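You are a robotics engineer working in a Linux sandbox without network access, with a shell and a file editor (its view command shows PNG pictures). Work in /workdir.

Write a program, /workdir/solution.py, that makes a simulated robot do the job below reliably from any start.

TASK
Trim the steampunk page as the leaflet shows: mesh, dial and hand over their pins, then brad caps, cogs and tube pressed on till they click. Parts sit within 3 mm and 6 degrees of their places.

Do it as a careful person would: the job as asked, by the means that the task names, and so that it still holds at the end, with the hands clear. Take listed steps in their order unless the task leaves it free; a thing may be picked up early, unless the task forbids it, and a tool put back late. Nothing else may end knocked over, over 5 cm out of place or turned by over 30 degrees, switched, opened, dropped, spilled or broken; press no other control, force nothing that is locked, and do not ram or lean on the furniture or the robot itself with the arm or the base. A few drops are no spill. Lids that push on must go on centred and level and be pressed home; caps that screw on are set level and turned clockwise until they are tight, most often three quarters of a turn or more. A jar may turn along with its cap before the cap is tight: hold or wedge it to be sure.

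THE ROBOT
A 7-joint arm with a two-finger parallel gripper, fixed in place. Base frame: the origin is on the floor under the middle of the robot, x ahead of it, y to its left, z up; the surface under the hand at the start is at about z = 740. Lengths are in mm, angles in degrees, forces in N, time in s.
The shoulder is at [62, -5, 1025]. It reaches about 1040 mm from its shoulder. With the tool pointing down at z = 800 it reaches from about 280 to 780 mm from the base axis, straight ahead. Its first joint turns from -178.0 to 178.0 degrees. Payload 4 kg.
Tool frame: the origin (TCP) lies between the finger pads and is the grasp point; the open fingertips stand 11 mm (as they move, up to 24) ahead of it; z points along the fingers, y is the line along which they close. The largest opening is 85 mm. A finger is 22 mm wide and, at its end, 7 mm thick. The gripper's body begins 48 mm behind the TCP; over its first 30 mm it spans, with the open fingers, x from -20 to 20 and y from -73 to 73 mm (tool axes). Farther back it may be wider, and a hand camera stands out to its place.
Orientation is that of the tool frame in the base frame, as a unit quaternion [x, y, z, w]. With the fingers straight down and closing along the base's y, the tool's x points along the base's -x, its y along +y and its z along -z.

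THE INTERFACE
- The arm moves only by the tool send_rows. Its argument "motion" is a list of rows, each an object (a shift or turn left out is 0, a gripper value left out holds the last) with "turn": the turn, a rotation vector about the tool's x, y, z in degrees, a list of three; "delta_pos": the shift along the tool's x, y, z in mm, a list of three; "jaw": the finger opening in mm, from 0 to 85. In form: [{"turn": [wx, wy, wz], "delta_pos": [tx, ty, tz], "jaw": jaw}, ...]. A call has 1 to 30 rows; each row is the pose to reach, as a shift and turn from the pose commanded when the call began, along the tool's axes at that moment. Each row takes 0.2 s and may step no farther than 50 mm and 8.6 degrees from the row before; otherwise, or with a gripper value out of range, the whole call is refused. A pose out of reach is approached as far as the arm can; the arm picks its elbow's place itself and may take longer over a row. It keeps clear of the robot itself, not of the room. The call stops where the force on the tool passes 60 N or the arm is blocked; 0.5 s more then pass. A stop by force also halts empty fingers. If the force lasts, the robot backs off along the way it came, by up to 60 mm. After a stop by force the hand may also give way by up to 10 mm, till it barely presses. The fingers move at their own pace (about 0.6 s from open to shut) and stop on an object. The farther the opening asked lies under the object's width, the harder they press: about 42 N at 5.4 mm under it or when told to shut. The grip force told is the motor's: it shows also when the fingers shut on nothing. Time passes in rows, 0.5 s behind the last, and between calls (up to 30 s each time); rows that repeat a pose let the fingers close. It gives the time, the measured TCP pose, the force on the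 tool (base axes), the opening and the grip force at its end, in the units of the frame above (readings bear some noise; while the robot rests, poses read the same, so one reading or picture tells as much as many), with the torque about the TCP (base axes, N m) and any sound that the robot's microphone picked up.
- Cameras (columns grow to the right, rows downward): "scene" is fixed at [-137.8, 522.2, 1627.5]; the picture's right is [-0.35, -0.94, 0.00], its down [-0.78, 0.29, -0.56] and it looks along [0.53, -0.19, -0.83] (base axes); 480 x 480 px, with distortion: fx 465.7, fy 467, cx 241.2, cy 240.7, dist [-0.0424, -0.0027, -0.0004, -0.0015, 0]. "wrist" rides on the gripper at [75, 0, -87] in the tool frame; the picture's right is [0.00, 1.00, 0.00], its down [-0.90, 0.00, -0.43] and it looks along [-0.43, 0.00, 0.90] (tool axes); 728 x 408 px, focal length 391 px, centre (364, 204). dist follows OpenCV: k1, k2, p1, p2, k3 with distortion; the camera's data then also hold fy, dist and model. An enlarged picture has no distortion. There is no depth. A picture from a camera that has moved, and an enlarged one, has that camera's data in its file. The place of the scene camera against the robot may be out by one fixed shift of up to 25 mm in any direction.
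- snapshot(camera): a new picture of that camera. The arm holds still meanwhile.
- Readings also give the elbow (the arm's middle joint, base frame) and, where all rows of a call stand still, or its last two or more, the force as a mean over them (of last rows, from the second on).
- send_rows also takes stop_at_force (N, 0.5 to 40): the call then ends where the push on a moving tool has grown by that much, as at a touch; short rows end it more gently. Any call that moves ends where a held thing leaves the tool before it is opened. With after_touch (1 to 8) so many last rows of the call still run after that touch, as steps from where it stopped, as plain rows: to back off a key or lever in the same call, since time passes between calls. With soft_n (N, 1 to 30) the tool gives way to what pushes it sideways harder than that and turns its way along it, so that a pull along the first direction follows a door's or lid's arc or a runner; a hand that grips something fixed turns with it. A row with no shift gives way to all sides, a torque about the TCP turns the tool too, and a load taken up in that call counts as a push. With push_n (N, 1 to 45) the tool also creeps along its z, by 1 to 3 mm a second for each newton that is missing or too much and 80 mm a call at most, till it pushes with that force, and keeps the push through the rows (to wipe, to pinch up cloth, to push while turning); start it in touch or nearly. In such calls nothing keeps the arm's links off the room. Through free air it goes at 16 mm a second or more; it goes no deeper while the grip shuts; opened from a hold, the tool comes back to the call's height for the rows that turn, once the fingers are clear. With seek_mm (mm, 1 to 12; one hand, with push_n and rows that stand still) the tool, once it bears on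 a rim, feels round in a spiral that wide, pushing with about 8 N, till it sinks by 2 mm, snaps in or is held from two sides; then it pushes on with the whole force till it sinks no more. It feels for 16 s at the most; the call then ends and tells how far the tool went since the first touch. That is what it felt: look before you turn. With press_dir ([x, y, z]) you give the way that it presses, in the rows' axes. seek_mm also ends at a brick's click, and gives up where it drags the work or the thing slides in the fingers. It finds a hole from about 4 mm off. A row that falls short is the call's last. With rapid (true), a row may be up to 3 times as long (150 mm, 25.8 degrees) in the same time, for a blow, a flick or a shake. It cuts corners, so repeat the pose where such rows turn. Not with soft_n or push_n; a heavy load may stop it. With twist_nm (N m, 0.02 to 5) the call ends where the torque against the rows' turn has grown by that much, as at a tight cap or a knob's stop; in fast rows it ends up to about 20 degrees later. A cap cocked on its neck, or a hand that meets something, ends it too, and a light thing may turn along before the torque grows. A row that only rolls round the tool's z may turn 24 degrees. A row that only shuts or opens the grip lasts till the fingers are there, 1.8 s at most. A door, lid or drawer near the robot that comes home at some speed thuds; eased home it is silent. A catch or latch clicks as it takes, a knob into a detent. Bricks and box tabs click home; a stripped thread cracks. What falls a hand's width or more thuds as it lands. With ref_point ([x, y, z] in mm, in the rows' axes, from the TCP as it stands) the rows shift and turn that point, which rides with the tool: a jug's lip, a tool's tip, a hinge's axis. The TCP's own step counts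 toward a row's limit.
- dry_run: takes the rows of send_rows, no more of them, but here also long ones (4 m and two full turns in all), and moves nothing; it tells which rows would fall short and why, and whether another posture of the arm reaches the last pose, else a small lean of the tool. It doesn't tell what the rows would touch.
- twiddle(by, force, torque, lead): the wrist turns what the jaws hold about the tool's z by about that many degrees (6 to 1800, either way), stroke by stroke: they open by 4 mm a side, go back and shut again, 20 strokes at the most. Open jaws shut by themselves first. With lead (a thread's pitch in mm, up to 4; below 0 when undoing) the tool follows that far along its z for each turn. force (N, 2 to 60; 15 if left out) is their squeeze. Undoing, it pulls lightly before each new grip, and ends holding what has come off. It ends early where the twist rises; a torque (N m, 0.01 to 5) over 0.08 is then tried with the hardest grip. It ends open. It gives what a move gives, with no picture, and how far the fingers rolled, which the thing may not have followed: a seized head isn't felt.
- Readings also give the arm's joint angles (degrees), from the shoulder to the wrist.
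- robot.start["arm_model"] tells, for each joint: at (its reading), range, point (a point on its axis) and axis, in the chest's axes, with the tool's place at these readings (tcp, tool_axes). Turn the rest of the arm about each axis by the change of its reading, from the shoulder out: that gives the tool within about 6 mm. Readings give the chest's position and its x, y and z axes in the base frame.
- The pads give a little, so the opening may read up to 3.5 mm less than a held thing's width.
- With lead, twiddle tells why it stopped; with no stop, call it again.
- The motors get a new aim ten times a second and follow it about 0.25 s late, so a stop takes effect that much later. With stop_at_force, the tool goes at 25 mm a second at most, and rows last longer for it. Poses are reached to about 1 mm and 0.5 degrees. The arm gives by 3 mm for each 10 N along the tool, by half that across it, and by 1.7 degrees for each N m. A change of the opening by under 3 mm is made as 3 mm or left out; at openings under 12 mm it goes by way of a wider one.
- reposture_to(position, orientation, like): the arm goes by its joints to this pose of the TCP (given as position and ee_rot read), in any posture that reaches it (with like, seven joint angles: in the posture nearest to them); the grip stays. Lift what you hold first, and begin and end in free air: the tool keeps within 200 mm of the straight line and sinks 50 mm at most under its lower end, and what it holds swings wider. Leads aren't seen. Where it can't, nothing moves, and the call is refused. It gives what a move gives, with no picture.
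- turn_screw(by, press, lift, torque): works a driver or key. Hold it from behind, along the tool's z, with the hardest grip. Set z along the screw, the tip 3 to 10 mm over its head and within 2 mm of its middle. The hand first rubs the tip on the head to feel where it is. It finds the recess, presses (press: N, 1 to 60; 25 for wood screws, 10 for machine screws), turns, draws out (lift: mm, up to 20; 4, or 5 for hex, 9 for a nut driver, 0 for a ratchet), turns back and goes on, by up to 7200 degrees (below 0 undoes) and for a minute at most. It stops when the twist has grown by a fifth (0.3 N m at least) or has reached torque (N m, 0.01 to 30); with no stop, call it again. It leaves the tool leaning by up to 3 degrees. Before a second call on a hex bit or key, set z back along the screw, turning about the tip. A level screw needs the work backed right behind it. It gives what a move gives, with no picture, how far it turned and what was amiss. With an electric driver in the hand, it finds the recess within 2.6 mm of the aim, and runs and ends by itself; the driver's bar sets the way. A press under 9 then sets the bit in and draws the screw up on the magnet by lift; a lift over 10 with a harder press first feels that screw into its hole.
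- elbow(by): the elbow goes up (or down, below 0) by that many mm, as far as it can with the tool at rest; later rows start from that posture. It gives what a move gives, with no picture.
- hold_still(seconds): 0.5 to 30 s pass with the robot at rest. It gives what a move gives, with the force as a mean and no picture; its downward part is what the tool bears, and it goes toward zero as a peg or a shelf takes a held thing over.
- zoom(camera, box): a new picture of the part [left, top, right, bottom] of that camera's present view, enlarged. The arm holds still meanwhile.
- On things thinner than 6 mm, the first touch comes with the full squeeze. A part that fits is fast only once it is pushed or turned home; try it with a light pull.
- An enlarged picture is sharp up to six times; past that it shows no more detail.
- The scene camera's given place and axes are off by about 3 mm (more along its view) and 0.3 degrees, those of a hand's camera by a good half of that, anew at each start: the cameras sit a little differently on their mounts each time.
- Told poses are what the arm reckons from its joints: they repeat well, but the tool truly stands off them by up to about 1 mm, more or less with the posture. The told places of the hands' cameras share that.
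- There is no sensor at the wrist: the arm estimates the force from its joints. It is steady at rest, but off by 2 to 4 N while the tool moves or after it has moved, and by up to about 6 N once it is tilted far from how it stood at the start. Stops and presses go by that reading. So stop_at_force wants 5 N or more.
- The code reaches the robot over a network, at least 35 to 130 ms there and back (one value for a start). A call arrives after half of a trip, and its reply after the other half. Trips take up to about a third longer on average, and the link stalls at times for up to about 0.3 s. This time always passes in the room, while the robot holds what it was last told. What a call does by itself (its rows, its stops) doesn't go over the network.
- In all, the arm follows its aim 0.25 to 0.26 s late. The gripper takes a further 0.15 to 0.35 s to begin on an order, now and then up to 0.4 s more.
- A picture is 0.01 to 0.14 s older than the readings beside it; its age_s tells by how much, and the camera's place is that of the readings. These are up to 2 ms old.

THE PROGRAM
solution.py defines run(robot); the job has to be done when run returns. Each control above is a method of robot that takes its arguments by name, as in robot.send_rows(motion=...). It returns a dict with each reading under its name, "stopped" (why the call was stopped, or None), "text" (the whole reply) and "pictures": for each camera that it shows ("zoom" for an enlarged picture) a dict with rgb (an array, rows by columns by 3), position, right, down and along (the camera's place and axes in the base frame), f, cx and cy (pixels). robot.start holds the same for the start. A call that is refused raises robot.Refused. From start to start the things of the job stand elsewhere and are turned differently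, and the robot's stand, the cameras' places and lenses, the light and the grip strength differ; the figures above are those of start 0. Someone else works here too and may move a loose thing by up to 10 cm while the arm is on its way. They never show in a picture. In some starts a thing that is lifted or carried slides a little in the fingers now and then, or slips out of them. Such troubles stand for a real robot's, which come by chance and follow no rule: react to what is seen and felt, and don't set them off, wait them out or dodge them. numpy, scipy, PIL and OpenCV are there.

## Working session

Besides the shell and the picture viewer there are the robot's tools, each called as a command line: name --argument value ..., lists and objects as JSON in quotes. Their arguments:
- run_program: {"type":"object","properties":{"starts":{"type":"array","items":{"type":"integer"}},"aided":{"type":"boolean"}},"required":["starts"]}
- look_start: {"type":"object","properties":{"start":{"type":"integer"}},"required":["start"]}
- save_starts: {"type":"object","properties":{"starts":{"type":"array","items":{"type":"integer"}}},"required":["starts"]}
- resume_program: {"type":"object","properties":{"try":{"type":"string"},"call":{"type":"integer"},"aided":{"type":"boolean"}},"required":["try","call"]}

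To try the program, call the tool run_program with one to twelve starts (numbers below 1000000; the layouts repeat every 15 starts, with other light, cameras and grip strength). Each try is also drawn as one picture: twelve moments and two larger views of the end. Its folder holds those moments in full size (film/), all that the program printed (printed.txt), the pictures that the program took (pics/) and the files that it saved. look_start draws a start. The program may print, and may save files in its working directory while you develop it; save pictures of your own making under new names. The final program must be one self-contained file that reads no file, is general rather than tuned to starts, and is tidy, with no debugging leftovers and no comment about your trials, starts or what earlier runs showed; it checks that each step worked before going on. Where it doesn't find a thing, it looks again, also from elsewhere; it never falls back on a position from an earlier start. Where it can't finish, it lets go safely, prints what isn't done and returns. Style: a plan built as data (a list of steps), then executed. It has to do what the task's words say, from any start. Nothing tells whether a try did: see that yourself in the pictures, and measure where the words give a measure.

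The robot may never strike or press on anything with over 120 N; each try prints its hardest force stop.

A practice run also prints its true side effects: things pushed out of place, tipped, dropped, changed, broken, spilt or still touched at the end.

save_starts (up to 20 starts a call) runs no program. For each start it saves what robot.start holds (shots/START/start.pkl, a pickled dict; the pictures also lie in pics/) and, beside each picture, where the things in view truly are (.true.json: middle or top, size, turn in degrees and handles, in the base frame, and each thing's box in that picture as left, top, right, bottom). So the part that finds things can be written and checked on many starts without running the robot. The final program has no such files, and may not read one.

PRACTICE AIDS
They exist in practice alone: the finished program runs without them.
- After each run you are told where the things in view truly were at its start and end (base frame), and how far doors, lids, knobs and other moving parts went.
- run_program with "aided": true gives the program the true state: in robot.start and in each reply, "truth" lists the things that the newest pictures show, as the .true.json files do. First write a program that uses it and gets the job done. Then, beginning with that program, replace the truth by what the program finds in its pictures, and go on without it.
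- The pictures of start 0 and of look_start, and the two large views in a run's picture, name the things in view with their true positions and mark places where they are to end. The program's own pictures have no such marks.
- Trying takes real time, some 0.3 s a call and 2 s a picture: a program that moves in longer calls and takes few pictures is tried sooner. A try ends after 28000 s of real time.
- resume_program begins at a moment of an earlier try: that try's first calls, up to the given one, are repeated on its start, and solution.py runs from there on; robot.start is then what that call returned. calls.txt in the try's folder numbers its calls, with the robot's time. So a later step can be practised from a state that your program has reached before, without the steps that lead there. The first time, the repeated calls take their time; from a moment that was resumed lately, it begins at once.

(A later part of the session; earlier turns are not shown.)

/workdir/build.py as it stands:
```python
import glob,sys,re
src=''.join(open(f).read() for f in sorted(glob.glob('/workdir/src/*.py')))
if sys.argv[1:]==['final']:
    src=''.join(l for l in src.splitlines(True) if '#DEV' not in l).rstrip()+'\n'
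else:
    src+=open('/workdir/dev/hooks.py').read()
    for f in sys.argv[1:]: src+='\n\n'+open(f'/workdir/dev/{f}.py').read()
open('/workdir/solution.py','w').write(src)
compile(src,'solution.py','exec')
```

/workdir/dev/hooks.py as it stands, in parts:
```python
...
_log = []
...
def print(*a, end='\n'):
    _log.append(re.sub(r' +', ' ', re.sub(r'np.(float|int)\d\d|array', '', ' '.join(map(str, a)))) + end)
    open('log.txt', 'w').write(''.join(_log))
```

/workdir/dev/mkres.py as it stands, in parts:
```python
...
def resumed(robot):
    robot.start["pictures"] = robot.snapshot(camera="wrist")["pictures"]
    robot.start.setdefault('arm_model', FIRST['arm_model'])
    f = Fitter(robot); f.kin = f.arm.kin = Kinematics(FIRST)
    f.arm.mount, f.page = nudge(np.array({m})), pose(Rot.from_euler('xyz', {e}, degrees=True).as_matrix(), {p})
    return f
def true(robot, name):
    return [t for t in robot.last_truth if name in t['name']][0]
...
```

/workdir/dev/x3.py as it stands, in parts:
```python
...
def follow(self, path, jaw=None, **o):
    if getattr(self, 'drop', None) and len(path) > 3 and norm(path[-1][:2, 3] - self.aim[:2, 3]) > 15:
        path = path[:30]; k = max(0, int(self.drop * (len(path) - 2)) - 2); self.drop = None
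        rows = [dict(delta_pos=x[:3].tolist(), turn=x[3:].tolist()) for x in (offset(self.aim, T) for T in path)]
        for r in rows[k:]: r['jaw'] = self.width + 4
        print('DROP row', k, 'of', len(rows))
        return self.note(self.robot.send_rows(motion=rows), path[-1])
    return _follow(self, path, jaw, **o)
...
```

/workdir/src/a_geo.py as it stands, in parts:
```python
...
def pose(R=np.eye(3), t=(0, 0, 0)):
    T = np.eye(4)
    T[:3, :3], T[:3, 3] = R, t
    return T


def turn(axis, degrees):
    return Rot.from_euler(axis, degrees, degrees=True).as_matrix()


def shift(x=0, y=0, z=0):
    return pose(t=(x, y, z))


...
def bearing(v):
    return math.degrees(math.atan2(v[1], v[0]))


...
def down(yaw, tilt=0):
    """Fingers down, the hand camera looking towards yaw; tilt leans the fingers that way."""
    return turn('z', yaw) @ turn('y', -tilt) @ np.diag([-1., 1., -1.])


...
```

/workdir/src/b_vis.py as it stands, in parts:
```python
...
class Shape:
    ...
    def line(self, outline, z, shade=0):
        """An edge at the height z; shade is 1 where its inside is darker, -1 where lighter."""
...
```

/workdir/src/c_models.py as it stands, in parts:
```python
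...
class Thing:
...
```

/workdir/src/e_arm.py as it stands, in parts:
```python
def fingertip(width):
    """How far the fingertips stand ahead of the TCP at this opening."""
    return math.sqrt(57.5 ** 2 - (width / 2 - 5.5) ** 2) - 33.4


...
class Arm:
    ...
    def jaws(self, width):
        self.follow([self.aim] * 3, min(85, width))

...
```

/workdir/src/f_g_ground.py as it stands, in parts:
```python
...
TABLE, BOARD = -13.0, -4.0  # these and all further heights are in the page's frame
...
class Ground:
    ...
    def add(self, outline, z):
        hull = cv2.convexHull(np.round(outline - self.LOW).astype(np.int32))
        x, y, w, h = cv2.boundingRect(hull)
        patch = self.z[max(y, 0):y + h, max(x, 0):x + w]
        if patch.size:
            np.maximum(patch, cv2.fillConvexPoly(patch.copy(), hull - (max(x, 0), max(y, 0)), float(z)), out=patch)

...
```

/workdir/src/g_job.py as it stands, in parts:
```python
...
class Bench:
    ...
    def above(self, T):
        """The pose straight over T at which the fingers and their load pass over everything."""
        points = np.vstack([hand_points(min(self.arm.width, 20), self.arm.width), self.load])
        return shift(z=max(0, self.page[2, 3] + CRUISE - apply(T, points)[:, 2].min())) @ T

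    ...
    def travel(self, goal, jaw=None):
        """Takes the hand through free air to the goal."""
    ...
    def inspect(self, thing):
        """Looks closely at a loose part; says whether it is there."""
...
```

resume_program --try "026_start52" --call 106 --aided true

```text
start 52: the program crashed; ended at 251 s after 1 calls; force stops 0; side effects: none; picture: runs/027_start52/film.png
truly, at the start (base frame, mm): stiffened mesh patch middle [237.0, 576.0, 758.0], turned -45.0 degrees; pocket watch dial middle [612.0, 268.0, 751.0], turned -128.0 degrees; red watch hand middle [570.0, 355.0, 753.0], turned 101.0 degrees; silver brad cap middle [387.0, 164.0, 755.0], turned -107.0 degrees; silver brad cap middle [403.0, 212.0, 755.0], turned 11.0 degrees; silver brad cap middle [354.0, 273.0, 755.0], turned 137.0 degrees; large page cog middle [60.0, 448.0, 755.0], turned 162.0 degrees; middle page cog middle [31.0, 563.0, 756.0], turned 9.0 degrees; small page cog middle [143.0, 601.0, 756.0], turned -9.0 degrees; teal glitter tube middle [138.0, 705.0, 747.0], turned -126.0 degrees; mesh-printed board page middle [308.0, 414.0, 763.0], turned -45.0 degrees; page project board middle [308.0, 414.0, 748.0], turned -45.0 degrees; page leaflet middle [497.0, 673.0, 873.0], turned -51.0 degrees
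truly, at the end (base frame, mm): stiffened mesh patch middle [181.0, 513.0, 750.0], turned -49.0 degrees; pocket watch dial middle [612.0, 268.0, 751.0], turned -128.0 degrees; red watch hand middle [570.0, 355.0, 753.0], turned 101.0 degrees; silver brad cap middle [387.0, 164.0, 755.0], turned -107.0 degrees; silver brad cap middle [403.0, 212.0, 755.0], turned 11.0 degrees; silver brad cap middle [354.0, 273.0, 755.0], turned 137.0 degrees; large page cog middle [60.0, 448.0, 755.0], turned 162.0 degrees; middle page cog middle [31.0, 563.0, 756.0], turned 9.0 degrees; small page cog middle [143.0, 601.0, 756.0], turned -9.0 degrees; teal glitter tube middle [138.0, 705.0, 747.0], turned -126.0 degrees; mesh-printed board page middle [308.0, 414.0, 763.0], turned -45.0 degrees; page project board middle [308.0, 414.0, 748.0], turned -45.0 degrees; page leaflet middle [497.0, 673.0, 873.0], turned -51.0 degrees
Traceback (most recent call last):
  File "solution.py", line 1774, in run
    t = true(robot, 'patch'); thing = Thing(kind, pose(turn('z', t['yaw']), np.add(t['centre'], (0, 0, -1)))); f.things = [thing]
  File "solution.py", line 1769, in true
    return [t for t in robot.last_truth if name in t['name']][0]
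                       ^^^^^^^^^^^^^^^^
TypeError: 'function' object is not iterable
```

```bash
cd /workdir && cat runs/027_*/log.txt | cut -c1-170
```

```text
cat: 'runs/027_*/log.txt': No such file or directory
```

```bash
cd /workdir && python build.py res x4 main
```

```text
(no output)
```

resume_program --try "026_start52" --call 106 --aided true

```text
start 52: the program ran to its end; ended at 436 s after 102 calls; force stops 0; side effects: none; picture: runs/028_start52/film.png
truly, at the start (base frame, mm): stiffened mesh patch middle [237.0, 576.0, 758.0], turned -45.0 degrees; pocket watch dial middle [612.0, 268.0, 751.0], turned -128.0 degrees; red watch hand middle [570.0, 355.0, 753.0], turned 101.0 degrees; silver brad cap middle [387.0, 164.0, 755.0], turned -107.0 degrees; silver brad cap middle [403.0, 212.0, 755.0], turned 11.0 degrees; silver brad cap middle [354.0, 273.0, 755.0], turned 137.0 degrees; large page cog middle [60.0, 448.0, 755.0], turned 162.0 degrees; middle page cog middle [31.0, 563.0, 756.0], turned 9.0 degrees; small page cog middle [143.0, 601.0, 756.0], turned -9.0 degrees; teal glitter tube middle [138.0, 705.0, 747.0], turned -126.0 degrees; mesh-printed board page middle [308.0, 414.0, 763.0], turned -45.0 degrees; page project board middle [308.0, 414.0, 748.0], turned -45.0 degrees; page leaflet middle [497.0, 673.0, 873.0], turned -51.0 degrees
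truly, at the end (base frame, mm): stiffened mesh patch middle [179.0, 509.0, 750.0], turned -49.0 degrees; pocket watch dial middle [612.0, 268.0, 751.0], turned -128.0 degrees; red watch hand middle [570.0, 355.0, 753.0], turned 101.0 degrees; silver brad cap middle [387.0, 164.0, 755.0], turned -107.0 degrees; silver brad cap middle [403.0, 212.0, 755.0], turned 11.0 degrees; silver brad cap middle [354.0, 273.0, 755.0], turned 137.0 degrees; middle page cog middle [31.0, 563.0, 756.0], turned 9.0 degrees; small page cog middle [143.0, 601.0, 756.0], turned -9.0 degrees; teal glitter tube middle [138.0, 705.0, 747.0], turned -126.0 degrees; mesh-printed board page middle [308.0, 414.0, 763.0], turned -45.0 degrees; page project board middle [308.0, 414.0, 748.0], turned -45.0 degrees; page leaflet middle [497.0, 673.0, 873.0], turned -51.0 degrees
```

```bash
cd /workdir && cat runs/028_*/log.txt | cut -c1-170
```

```text
a 0.3 False 0
 close mesh 0.83 [-159.7 -20.1 -2.8] tilt 0
 down tip 1.2 aim 1.7 57.2 0.1 [0.1, 3.0, 1.0] [181.0, 513.0, 750.0] 0
 shut tip 1.9 aim -0.4 46.0 0.4 [-0.1, 1.2, 3.7] [181.0, 512.0, 750.0] 0
 up tip 14.6 aim 14.6 46.0 0.0 [-0.7, 1.9, -1.6] [181.0, 512.0, 750.0] 0
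b -0.5 False 0
 close mesh 0.84 [-159.3 -20.3 -2.8] tilt 0
 down tip 0.8 aim 0.9 57.2 0.1 [-0.9, 2.4, 0.7] [181.0, 512.0, 750.0] 0
 shut tip 1.9 aim 1.9 46.0 0.1 [-0.6, 2.3, 5.6] [180.0, 513.0, 750.0] 0
 up tip 13.4 aim 13.4 46.0 0.0 [-0.9, 3.1, -0.8] [180.0, 512.0, 750.0] 0
c 0.3 True 0
 close mesh 0.84 [-160.3 -20.8 -2.8] tilt 0
 down tip 0.3 aim 0.3 57.2 0.1 [-0.5, 1.5, -1.0] [180.0, 512.0, 750.0] 0
 step tip 0.6 aim 0.3 53.2 0.1 [-0.4, 2.8, -1.2] [180.0, 512.0, 750.0] 0
 step tip 1.0 aim 0.1 49.1 1.0 [-1.4, 4.0, 2.1] [179.0, 513.0, 750.0] 0
 shut tip 1.8 aim 1.8 43.9 0.8 [-1.1, 1.9, 4.9] [179.0, 513.0, 750.0] 0
 up tip 14.0 aim 14.0 43.9 0.0 [-1.1, 1.4, -1.4] [179.0, 513.0, 750.0] 0
d -0.5 True 0
 close mesh 0.79 [-161.1 -20.5 -2.8] tilt 0
 down tip 0.2 aim -0.5 56.8 0.7 [-1.0, 2.4, 1.6] [179.0, 513.0, 750.0] 0
 step tip 0.2 aim -0.5 52.8 0.8 [-1.5, 1.8, 2.0] [179.0, 513.0, 750.0] 0
 step tip 1.3 aim -0.9 48.0 0.6 [-1.2, 2.5, 3.5] [179.0, 513.0, 750.0] 0
 shut tip 1.7 aim 1.7 45.2 0.0 [0.8, 2.1, 3.8] [179.0, 513.0, 750.0] 0
 up tip 13.9 aim 13.9 45.2 0.1 [-0.5, 2.5, -1.3] [179.0, 513.0, 750.0] 0
e -2 True 0
 close mesh 0.82 [-161.1 -20.6 -2.8] tilt 0
 down tip 0.4 aim -2.0 57.2 0.7 [-1.1, 2.7, 5.4] [179.0, 513.0, 750.0] 0
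 step tip 0.3 aim 0.3 52.4 1.0 [-1.0, 1.2, 4.9] [179.0, 513.0, 750.0] 0
 step tip -0.1 aim -2.2 49.1 2.9 [-0.5, 0.4, 9.2] [179.0, 513.0, 750.0] 0
 ! stopped in row 2: the held thing left the tool; the commande [0.2, 1.7, -1.0]
 shut tip 2.8 aim 2.8 45.6 0.1 [0.2, 1.7, -1.0] [179.0, 513.0, 750.0] 0
 up tip 17.8 aim 17.8 45.6 0.0 [-1.4, 1.6, -0.7] [179.0, 513.0, 750.0] 0
f 0 False 5
 close mesh 0.72 [-161.4 -20.7 -4. ] tilt 0
 down tip 0.3 aim 0.0 57.2 0.1 [-1.5, 2.2, 1.7] [179.0, 513.0, 750.0] 0
 push tip 0.3 aim 0.1 57.6 1.0 [-1.8, 1.5, 4.8] [179.0, 513.0, 750.0] 0
 ! stopped in row 6: the held thing left the tool; the commande [-1.3, 1.6, 1.9]
 shut tip 1.9 aim 1.9 45.2 0.4 [-1.3, 1.6, 1.9] [181.0, 510.0, 750.0] 0
 up tip 17.5 aim 17.0 45.2 0.1 [-1.3, 2.2, -0.7] [181.0, 510.0, 750.0] 0
g 0 False 12
 close mesh 0.72 [-157.6 -21.5 -2.8] tilt 0
 down tip 0.2 aim 0.0 57.2 0.1 [0.8, 2.1, -0.7] [181.0, 510.0, 750.0] 0
 push tip 0.2 aim -0.4 55.2 4.0 [-3.1, 0.2, 11.9] [181.0, 510.0, 750.0] 0
 shut tip 1.8 aim 1.8 43.2 4.1 [-1.4, 0.2, 12.0] [181.0, 512.0, 750.0] 0
 ! stopped in row 4: the held thing left the tool; the commande [-1.6, 1.6, -1.0]
 up tip 6.2 aim 6.2 45.2 0.1 [-1.6, 1.6, -1.0] [180.0, 510.0, 750.0] 0
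h -5 True 0
 close mesh 0.83 [-158.7 -21.8 -2.8] tilt 0
 down tip 0.3 aim 0.3 57.6 1.7 [0.1, 1.5, 8.5] [180.0, 510.0, 750.0] 0
 step tip 0.3 aim 0.3 52.8 4.4 [-2.3, -0.3, 16.8] [180.0, 510.0, 750.0] 0
 step tip 0.8 aim 0.8 50.8 15.0 [0.0, -1.2, 31.2] [180.0, 511.0, 750.0] 0
 shut tip 1.4 aim -0.1 45.2 7.4 [-0.9, -2.7, 30.4] [180.0, 511.0, 750.0] 0
 up tip 1.9 aim 1.9 43.2 0.0 [0.5, 3.1, 4.8] [179.0, 510.0, 750.0] 0
```

```bash
cd /workdir && cat > dev/x4.py <<'EOF'
def run(robot):
    f = resumed(robot); arm = f.arm; kind = f.kinds['mesh']
    t = true(robot, 'patch'); thing = Thing(kind, pose(turn('z', t['yaw']), np.add(t['centre'], (0, 0, -1)))); f.things = [thing]
    floor = f.page[2, 3] + BOARD
    def show(s): print('  ', s, 'tip %.1f' % (arm.T[2, 3] - fingertip(arm.width) - floor), arm.width, arm.reply['grasp_force'], arm.reply['contact_force'][2], true(robot, 'patch')['centre'][2], true(robot, 'patch')['tilt'], end=' |')
    for k, (w, depth) in enumerate([(w, d) for d in (-1.5, -0.4) for w in (50.5, 50, 49.5, 49, 48.5, 48, 47.5)]):
        f.inspect(thing); _log.pop()
        print(w, depth, end=' ')
        def at(w, d): return pose(down(bearing(thing.T[:3, 1])), (*thing.T[:2, 3], floor + fingertip(w) + d))
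        f.travel(f.above(at(50, 10)), 55)
        arm.line(at(55, 6), 5)
        arm.line(at(55, depth), 1)
        arm.follow([at(50, depth)] * 4, w); show('shut')
        arm.line(at(50, 10), 1); show('up')
        if true(robot, 'patch')['centre'][2] > 753:
            arm.jaws(45.5); show('firm')
            arm.line(at(50, 1), 3)
        arm.jaws(58); arm.line(shift(z=30) @ arm.aim, 10); print()
EOF
python build.py res x4 main
```

```text
(no output)
```

resume_program --try "026_start52" --call 106 --aided true

```text
start 52: the program ran to its end; ended at 568 s after 168 calls; force stops 0; side effects: none; picture: runs/029_start52/film.png
truly, at the start (base frame, mm): stiffened mesh patch middle [237.0, 576.0, 758.0], turned -45.0 degrees; pocket watch dial middle [612.0, 268.0, 751.0], turned -128.0 degrees; red watch hand middle [570.0, 355.0, 753.0], turned 101.0 degrees; silver brad cap middle [387.0, 164.0, 755.0], turned -107.0 degrees; silver brad cap middle [403.0, 212.0, 755.0], turned 11.0 degrees; silver brad cap middle [354.0, 273.0, 755.0], turned 137.0 degrees; large page cog middle [60.0, 448.0, 755.0], turned 162.0 degrees; middle page cog middle [31.0, 563.0, 756.0], turned 9.0 degrees; small page cog middle [143.0, 601.0, 756.0], turned -9.0 degrees; teal glitter tube middle [138.0, 705.0, 747.0], turned -126.0 degrees; mesh-printed board page middle [308.0, 414.0, 763.0], turned -45.0 degrees; page project board middle [308.0, 414.0, 748.0], turned -45.0 degrees; page leaflet middle [497.0, 673.0, 873.0], turned -51.0 degrees
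truly, at the end (base frame, mm): stiffened mesh patch middle [178.0, 506.0, 750.0], turned -49.0 degrees; pocket watch dial middle [612.0, 268.0, 751.0], turned -128.0 degrees; red watch hand middle [570.0, 355.0, 753.0], turned 101.0 degrees; silver brad cap middle [387.0, 164.0, 755.0], turned -107.0 degrees; silver brad cap middle [403.0, 212.0, 755.0], turned 11.0 degrees; silver brad cap middle [354.0, 273.0, 755.0], turned 137.0 degrees; large page cog middle [60.0, 448.0, 754.0], turned 162.0 degrees; middle page cog middle [31.0, 563.0, 756.0], turned 9.0 degrees; small page cog middle [143.0, 601.0, 756.0], turned -9.0 degrees; teal glitter tube middle [138.0, 705.0, 747.0], turned -126.0 degrees; mesh-printed board page middle [308.0, 414.0, 763.0], turned -45.0 degrees; page project board middle [308.0, 414.0, 748.0], turned -45.0 degrees; page leaflet middle [497.0, 673.0, 873.0], turned -51.0 degrees
```

```bash
cd /workdir && cat runs/029_*/log.txt | cut -c1-200
```

```text
50.5 -1.5  shut tip 0.2 49.7 0.6 3.0 750.0 0 | up tip 9.4 49.1 0.0 -0.3 750.0 0 |
50 -1.5  shut tip 1.0 48.8 0.6 5.6 750.0 0 | up tip 7.0 48.4 0.1 -1.2 750.0 0 |
49.5 -1.5  shut tip 0.7 50.4 0.7 2.8 750.0 0 | up tip 9.8 50.1 0.0 -0.4 750.0 0 |
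49 -1.5  shut tip 0.6 49.1 0.8 3.8 750.0 0 | up tip 7.9 48.8 0.0 -0.2 750.0 0 |
48.5 -1.5  shut tip 1.6 47.2 0.5 7.3 750.0 0 | up tip 5.4 47.2 0.0 -1.5 750.0 0 |
48 -1.5  shut tip 1.8 48.8 0.8 5.7 750.0 0 | up tip 6.0 48.4 0.1 -0.9 750.0 0 |
47.5 -1.5  shut tip 2.2 45.2 1.5 8.1 750.0 0 | ! stopped in row 4: the held thing left the tool; the commande [-1.1, 2.5, 0.8]
 up tip 1.9 47.6 0.4 0.8 750.0 0 |
50.5 -0.4  shut tip 0.3 50.4 0.0 0.4 750.0 0 | up tip 11.0 50.4 0.1 -1.3 750.0 0 |
50 -0.4  shut tip 0.3 50.4 0.0 -0.1 750.0 0 | up tip 10.4 50.4 0.1 -1.7 750.0 0 |
49.5 -0.4  shut tip 0.5 49.7 0.2 2.5 750.0 0 | up tip 9.5 49.1 0.0 -1.6 750.0 0 |
49 -0.4  shut tip 0.1 49.7 1.2 3.5 750.0 0 | up tip 9.5 49.1 0.0 0.4 750.0 0 |
48.5 -0.4  shut tip 1.3 48.4 0.7 3.5 750.0 0 | up tip 9.9 48.4 0.1 -0.3 750.0 0 |
48 -0.4  shut tip 1.3 48.8 0.8 2.1 750.0 0 | up tip 9.7 48.4 0.1 -0.1 750.0 0 |
47.5 -0.4  shut tip 1.6 47.6 0.6 3.3 750.0 0 | up tip 6.9 47.2 0.0 -0.5 750.0 0 |
```

```bash
cd /workdir && ls && wc -l src/*.py && cat build.py && cat src/h_fit.py
```

```text
build.py
dev
pics
runs
shots
solution.py
src
src_bak_013
src_bak_015
src_bak_020
start0
  133 src/a_geo.py
  292 src/b_vis.py
  162 src/c_models.py
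   75 src/d_kin.py
  117 src/e_arm.py
  235 src/f_g_ground.py
  106 src/f_h_grip.py
  236 src/g_job.py
  360 src/h_fit.py
 1716 total
import glob,sys,re
src=''.join(open(f).read() for f in sorted(glob.glob('/workdir/src/*.py')))
if sys.argv[1:]==['final']:
    src=''.join(l for l in src.splitlines(True) if '#DEV' not in l).rstrip()+'\n'
else:
    src+=open('/workdir/dev/hooks.py').read()
    for f in sys.argv[1:]: src+='\n\n'+open(f'/workdir/dev/{f}.py').read()
open('/workdir/solution.py','w').write(src)
compile(src,'solution.py','exec')
# ---------------------------------------------------------------- fitting the parts

@dataclass(eq=False)
class Place:
    part: str
    at: tuple  # on the page
    yaw: float
    entry: float  # how far over its place the part clears its pins or clips
    click: bool = True
    play: float = 4  # by how many degrees it may be askew when it has been put on


MESH = Place('mesh', (-50, 35, 0), 0, 10.2, click=False)
HAND = Place('hand', (40, 62, 8), 30, 16, click=False, play=40)
PLAN = [('attach', MESH),
        ('attach', Place('dial', (40, 62, 0), 0, 24, click=False)),
        ('attach', HAND),
        ('point', HAND),
        ('attach', Place('cap', (40, 62, 16), 0, 8)),
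        ('attach', MESH),  # only looked at, if it still lies right
        ('attach', Place('cap', (-50, 71, 2.4), 0, 7.8)),
        ('attach', Place('cap', (-50, -1, 2.4), 0, 7.8)),
        ('attach', Place('large cog', (50, -70, 2), 0, 8.2)),
        ('attach', Place('middle cog', (16.4, -36.4, 2), 0, 8.2)),
        ('attach', Place('small cog', (44.7, -16.6, 2), 0, 8.2)),
        ('attach', Place('tube', (-46, -88, 11.2), 0, 7)),
        ('point', HAND)]  # it turns freely on its pin, so the pressing may have stirred it
SHOVE = 22  # how far a part is pushed at a time


class Fitter(Bench):
    """Takes parts up, puts them on the page and presses them home."""

    def __init__(self, robot):
        super().__init__(robot)
        self.fitted = {}  # the part that has been put on at each place

    def seat(self, place, page=None):
        return (self.page if page is None else page) @ pose(turn('z', place.yaw) @ self.kinds[place.part].rest, place.at)

    def take(self, thing, grip):
        """Picks the thing up; it is looked at once more from just above."""
        arm, kind = self.arm, thing.kind
        thing.tried += (thing.T @ grip.hold,)
        self.travel(self.above(thing.T @ grip.hold @ shift(z=-12)), 85)
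        view = arm.snap(thing.middle, kind.field)
        T = fit(kind.shape, [view], thing.T, 1.6, spread=(0.6, 0.6, 0.2, 0.3, 0.3, 1))
        print('   pre %.2f' % agreement(kind.shape, [view], T), offset(thing.T, T).round(1))  #DEV
        if agreement(kind.shape, [view], T) < 0.3:
            raise Trouble('it has moved')
        thing.T = kind.nearest(T, thing.T)
        at = thing.T @ grip.hold
        arm.jaws(grip.opening)
        if arm.creep([at @ shift(z=-12), at @ shift(z=-5), at]):
            if arm.misses(at, 2.5):
                raise Trouble('the fingers met something')
            arm.line(shift(z=0.3) @ arm.aim)
        arm.jaws(grip.width - kind.squeeze)
        print('   gripped', offset(at, arm.T).round(1), arm.width, arm.reply['grasp_force'], arm.reply['contact_force'])  #DEV
        if not arm.gripping() or abs(arm.width - grip.width + 0.5) > 3:
            raise Trouble('the fingers missed it')
        inside = inv(arm.T) @ thing.T
        inside[1, 3] = inv(grip.hold)[1, 3]
        self.carry(thing, inside)
        arm.line(shift(z=8) @ arm.aim, 3)
        self.rise()
        self.mind_load()
        thing.tried = ()

    def carry(self, thing, inside):
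        """Notes that the thing is in the fingers at that pose of the tool frame."""
        self.held, self.inside, self.load = thing, inside, apply(inside, thing.kind.points)

    def gauge(self):
        """Sees how the held thing sits in the fingers."""
        arm, kind = self.arm, self.held.kind
        before = arm.T @ self.inside
        score, T = locate_held(kind, arm.snap(apply(before, kind.shape.middle), 0.9 * kind.field), before)
        print('   gauge %.2f' % score, ((inv(arm.T) @ T)[:3, 3] - self.inside[:3, 3]).round(1), offset(before, T)[3:].round(1))  #DEV
        if score < 0.3:
            raise Trouble('it sits badly in the fingers')
        self.carry(self.held, inv(arm.T) @ T)

    def sight_page(self):
        """The page's pose as the hand camera sees it from here."""
        view = self.arm.snap()
        for thing in self.things:
            view.hide(apply(self.arm.T @ self.inside if thing is self.held else thing.T, thing.kind.points))
        page = fit(self.artwork, [view], self.page, 2.5, spread=(1.5, 1.5, 0.3, 0.02, 0.02, 0.2))
        print('   page %.2f' % agreement(self.artwork, [view], page), offset(self.page, page).round(1))  #DEV
        return page

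    def let_go(self):
        """Opens the fingers a little and draws them away."""
        arm = self.arm
        arm.jaws(arm.width + 7)
        if self.held:
            self.held.T = arm.T @ self.inside
        self.held, self.load = None, np.zeros((0, 3))
        arm.line(arm.aim @ shift(z=-12), 5)
        self.rise()

    def put_on(self, place, grip):
        """Lowers the held part over its pins or into its clips and lets it go."""
        arm, kind = self.arm, self.held.kind
        hover = shift(z=place.entry + 12) @ grip.seat @ inv(self.inside)
        self.travel(self.above(hover))
        for _ in range(4):
            arm.creep([hover, hover])
            self.mind_load()
            self.gauge()
            home = kind.nearest(self.seat(place, self.sight_page()), arm.T @ self.inside) @ inv(self.inside)
            hover = shift(z=place.entry + 8) @ home
            short = np.clip(0.5 - self.ground().clearance(home, hand_points(arm.width), -1), -0.3, 4.5)
            arm.line(hover, 5)
            self.mind_load()
            arm.creep([shift(z=place.entry + 2) @ home, shift(z=short) @ home])
            self.mind_load()
            left = arm.T[2, 3] - home[2, 3]
            print('   down', (arm.T[:3, 3] - home[:3, 3]).round(1), arm.reply['contact_force'])  #DEV
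            if left < max(3.5, place.entry - 5, short + 1.5):
                return self.let_go()
            arm.line(hover, 5)
        raise Trouble('it did not go onto its place')

    def spare_seats(self, thing):
        """Ways to set the thing down on a bare spot of the board, each with its cost."""
        kind, ground = thing.kind, self.ground(thing)
        disc = np.vstack([at_height(circle(r), 0) for r in np.arange(2, kind.shape.radius + 28, 4)])
        spots = [self.page @ shift(x, y, BOARD) for x in range(-280, 281, 10) for y in range(-110, 111, 10) if abs(x) > 130]
        spots = np.array([T for T in spots if 420 < norm(T[:2, 3]) < 680])
        rough = np.abs(ground.clearance(spots, disc)) + np.abs(ground.clearance(spots @ shift(x=0.1), disc, 2))
        spot = spots[np.argmin(200 * rough + norm(spots[:, :3, 3] - thing.middle, axis=1)), :3, 3]
        ways = [(kind.rest, 0)] + [(turn('z', -side) @ turn('x', tilt) @ turn('z', side) @ kind.rest, cost)
                                   for tilt, cost in kind.topples for side in range(0, 360, 20)
                                   if tilt < max(50, slant(thing.T[:3, 2]) - 35)]
        if norm(spot - thing.middle) > 25:
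            ways.append((thing.T[:3, :3], 3.5))
        seats = []
        for (R, cost), yaw in itertools.product(ways, range(0, 360, 90)):
            R = turn('z', yaw + bearing(spot)) @ R
            foot = np.r_[(R @ kind.shape.middle)[:2], (kind.points @ R[2]).min()]
            seats.append((pose(R, spot - foot), cost, 2.0))
        return seats

    def put_aside(self, seat):
        """Sets the held part down on the board."""
        arm = self.arm
        self.travel(self.above(seat @ inv(self.inside)))
        with contextlib.suppress(Trouble):
            self.gauge()
        rest = shift(z=self.page[2, 3] + BOARD - apply(arm.aim, self.load)[:, 2].min()) @ arm.aim
        arm.creep([shift(z=8) @ rest, rest])
        self.mind_load()
        self.let_go()

    def make_safe(self):
        """After a mishap: leaves the fingers empty and in free air."""
        with contextlib.suppress(Trouble):
            if self.held:
                self.held.T = self.arm.T @ self.inside
                seats = self.spare_seats(self.held)
                self.put_aside(max((s[0] for s in seats), key=lambda T: np.trace(T[:3, :3].T @ self.held.T[:3, :3])))
        if self.arm.gripping() or self.held:
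            self.let_go()
        self.rise()

    def shoves(self, thing):
        """Yields ways to push the thing along with the shut fingertips: cost, first and last tool pose."""
        kind, points, full, ground = thing.kind, hand_points(0), self.ground(), self.ground(thing)
        body, outward = apply(thing.T, kind.points), bearing(thing.middle)
        for angle in range(0, 360, 15):
            way, across = np.r_[polar(1, angle), 0], np.r_[polar(1, angle + 90), 0]
            moved = shift(*SHOVE * way) @ thing.T
            if ground.clearance(moved, kind.points, -1) < -2:
                continue
            crowding = sum(np.clip(-ground.clearance(moved, kind.points, margin), 0, 10) for margin in (4, 8, 12, 16))
            for side, lean, yaw in itertools.product((0, -0.3, 0.3), range(0, 41, 5), (0, 180)):
                R = turn('z', outward) @ turn('y', -lean) @ down(yaw)
                at = pose(R, thing.middle + side * np.ptp(body @ across) * across - fingertip(0) * R[:, 2])
                at = shift(z=body[:, 2].min() + 1.5 - apply(at, points)[:, 2].min()) @ at
                path = np.array([shift(*s * way) @ at for s in range(-70, 30, 2)])
                free = np.flatnonzero(full.clearance(path[:36], points, 2) > 0.5)
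                path = path[free.max(initial=0):][:SHOVE // 2 + 3]
                if len(free) and ground.clearance(path, points).min() > 0.5 and self.kin.within(path).all():
                    yield crowding / 10 + abs(norm(moved[:2, 3]) - 550) / 15 + lean / 30 + abs(side), path[0], path[-1]

    def shove(self, thing):
        """Pushes a part that cannot be gripped a little way towards more room."""
        arm = self.arm
        for _, start, end in sorted(self.shoves(thing), key=lambda option: option[0]):
            if all(self.kin.posture(T) is not None for T in (self.above(start), start, end)):
                print('   shove', _.round(2), slant(-start[:3, 2]).round(), apply(inv(self.page), [apply(T, (0, 0, 24)) for T in (start, end)]).round().tolist())  #DEV
                way = unit(end[:3, 3] - start[:3, 3])
                self.travel(self.above(start), 0)
                if not arm.creep([shift(z=8) @ start, start]):
                    arm.creep([end])
                    thing.T = shift(*way * max(0, SHOVE - norm(end[:3, 3] - arm.T[:3, 3]))) @ thing.T
                print('   shoved', offset(end, arm.T).round(1), arm.reply['contact_force'])  #DEV
                arm.line(shift(*-3 * way) @ arm.aim)
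                return self.rise()
        raise Trouble('there is no way to take it')

    def fetch(self, place):
        """Gets a part for the place into the fingers. One that lies awkwardly is first moved to
        somewhere better."""
        kind = self.kinds[place.part]
        seats = [(self.seat(place) @ S, 0, 3.5) for S in kind.same]
        for _ in range(4):
            thing = self.find(kind)
            ground = self.ground(thing)
            grip = choose_grip(thing, seats, ground, self.kin, 5)
            spare = None if grip else choose_grip(thing, self.spare_seats(thing), ground, self.kin, 9)
            if spare:
                self.take(thing, spare)
                self.put_aside(spare.seat)
            elif grip := grip or choose_grip(thing, seats, ground, self.kin, 9):
                self.take(thing, grip)
                return grip
            else:
                self.shove(thing)
        raise Trouble('there is no way to take it')

    def upright_tool(self, tip, yaw):
        """The easier of the two upright tool poses with the fingertips there, closing across yaw."""
        poses = [pose(down(yaw + half), np.add(tip, (0, 0, fingertip(0)))) for half in (0, 180)]
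        costs = [np.inf if q is None else self.kin.strain(q) for q in map(self.kin.posture, poses)]
        return poses[np.argmin([cost + norm(offset(self.arm.T, T)[3:]) / 180 for cost, T in zip(costs, poses)])]

    def press(self, place):
        """Presses on the part with the shut fingertips, harder and harder, until it clicks."""
        arm, seat, tip = self.arm, self.seat(place), (0, 0, fingertip(0))
        top = apply(seat, self.kinds[place.part].points)[:, 2].max()
        at = self.upright_tool((*seat[:2, 3], top), bearing(self.page[:3, 0]))
        self.travel(self.above(at), 0)
        arm.creep([shift(z=8) @ at, shift(z=-3) @ at])
        print('   touch', (arm.T[:3, 3] - at[:3, 3]).round(1), arm.reply['contact_force'])  #DEV
        touched, across = apply(arm.T, tip), np.zeros(3)
        for force in (10, 17, 24, 31, 38, 45, 45, 51):
            if arm.clicks > 0:
                break
            arm.push(force, across)
            across = (0.6 * (touched - apply(arm.T, tip)) + 0.1 * np.array(arm.reply['contact_force'])) * (1, 1, 0)
            print('   push', force, (apply(arm.T, tip) - touched).round(1), arm.reply['contact_force'])  #DEV
        arm.push(2)
        print('   eased', (apply(arm.T, tip) - touched).round(1), arm.reply['contact_force'])  #DEV
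        arm.line(shift(z=10) @ arm.aim, 4)
        self.rise()

    def covering(self, place):
        """The parts that have been put on top of the one at the place."""
        return [thing for other, thing in self.fitted.items()
                if other.at[2] > place.at[2] + 1 and math.dist(other.at[:2], place.at[:2]) < 40]

    def check(self, place, mm, degrees):
        """By how many degrees the part is askew; infinity if it is not on its place within mm.
        If it seems out by more than these limits, it is looked at from more sides."""
        thing, seat, views = self.fitted[place], self.seat(place), []
        kind = thing.kind
        for more in self.close_ups(apply(seat, kind.shape.middle), max(100, kind.field)):
            views += more
            page = fit(self.artwork, views, self.page, 1.6, spread=(1, 1, 0.3, 0.02, 0.02, 0.1))
            for other, view in itertools.product(self.covering(place), more):
                view.hide(apply(other.T, other.kind.points))
            seat = self.seat(place, page)
            score, thing.T = locate_seated(kind, views, seat)
            off, turned = thing.T[:3, 3] - seat[:3, 3], offset(seat, thing.T)[3:]
            print('   check %.2f' % score, off.round(1), turned.round(1), offset(self.page, page)[:3].round(1), np.round(sorted(merit(kind.shape, views, thing.T @ S) for S in kind.twins)[-2:], 2))  #DEV
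            there = score > 0.4 and max(norm(off[:2]), abs(off[2]) - 0.7) < mm and norm(turned[:2]) < 9
            askew = turned[2] if there else np.inf
            if abs(askew) < degrees:
                break
        return askew

    def attach(self, place):
        """Does what is still to be done to fit a part at the place, and checks it."""
        if place not in self.fitted:
            grip = self.fetch(place)
            thing, self.arm.clicks = self.held, 0
            self.put_on(place, grip)
            self.fitted[place], thing.placed, thing.clicked = thing, True, self.arm.clicks > 0
        thing = self.fitted[place]
        if not thing.clicked and abs(self.check(place, 2.2, place.play)) > place.play:
            thing.placed = False
            del self.fitted[place]
            raise Trouble('it does not sit right')
        if place.click and not thing.clicked:
            self.arm.clicks = 0
            self.press(place)
            thing.clicked = self.arm.clicks > 0
            if not thing.clicked:
                raise Trouble('it did not click home')
        self.duds = []
        if not any(self.on_page(t) for t in self.things if not t.placed):
            self.glances[1:] = [self.glance()]

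    def point(self, place):
        """Turns the watch hand to its angle: the fingers close round its arrowhead, just short of
        gripping it, so this also works under its cap."""
        arm, seat, lead = self.arm, self.seat(place), 0
        for play in (3, 3, 3.5, 3.5, 4, 4.5):
            askew = self.check(place, 3, play) if place in self.fitted else np.inf
            if abs(askew) < play:
                return
            if askew == np.inf:
                if not self.covering(place):
                    self.attach(place)
                continue
            lead -= 1.5 * np.sign(askew)  # makes up for the slack between the fingers
            yaw = bearing(seat[:3, 0]) + askew - np.clip(askew, -25, 25) + lead
            at = self.upright_tool((*(self.fitted[place].T[:2, 3] + polar(20, yaw)), seat[2, 3] + 0.3), yaw)
            self.travel(self.above(at), 34)
            arm.creep([shift(z=8) @ at, at, at])
            print('   pointing', lead, offset(at, arm.T).round(1), arm.reply['contact_force'])  #DEV
            if not arm.misses(at, 2):
                arm.jaws(7.8)
                print('   shut', arm.width, arm.reply['grasp_force'], offset(at, arm.T).round(1), arm.reply['contact_force'])  #DEV
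                if arm.gripping():
                    arm.jaws(14)
            arm.line(shift(z=10) @ arm.aim, 2)
            self.rise()
        raise Trouble('it does not point right')

    def insist(self, action, place):
        """Does a step of the plan, and after a mishap starts it again from how things then lie."""
        for tries_left in reversed(range(7)):
            try:
                return getattr(self, action)(place)
            except (Trouble, self.robot.Refused) as trouble:
                print('TROUBLE', trouble)  #DEV
                self.make_safe()
                if not tries_left:
                    raise Trouble(f'{place.part}: {trouble}') from trouble

    def wind_up(self):
        """Checks all that was fitted and takes the hand away. Returns the places that are done."""
        done = []
        with contextlib.suppress(Trouble, self.robot.Refused):
            if self.page is not None:
                self.make_safe()
                for place, thing in self.fitted.items():
                    if thing.clicked == place.click and abs(self.check(place, 3, 6)) < 6:
                        done.append(place)
                self.glance()
        return done


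def run(robot):
    fitter = Fitter(robot)
    try:
        fitter.find_page()
        for action, place in PLAN:
            print('==', action, place.part, fitter.arm.reply['t'], round(time.process_time()))  #DEV
            fitter.insist(action, place)
    except (Trouble, robot.Refused) as trouble:
        print('Stopped:', trouble)
    print('== final', fitter.arm.reply['t'], round(time.process_time()))  #DEV
    done = fitter.wind_up()
    left = [place.part for action, place in PLAN if action == 'attach' and place not in done]
    print('Not done: ' + ', '.join(left) if left else 'The page is trimmed.')
```

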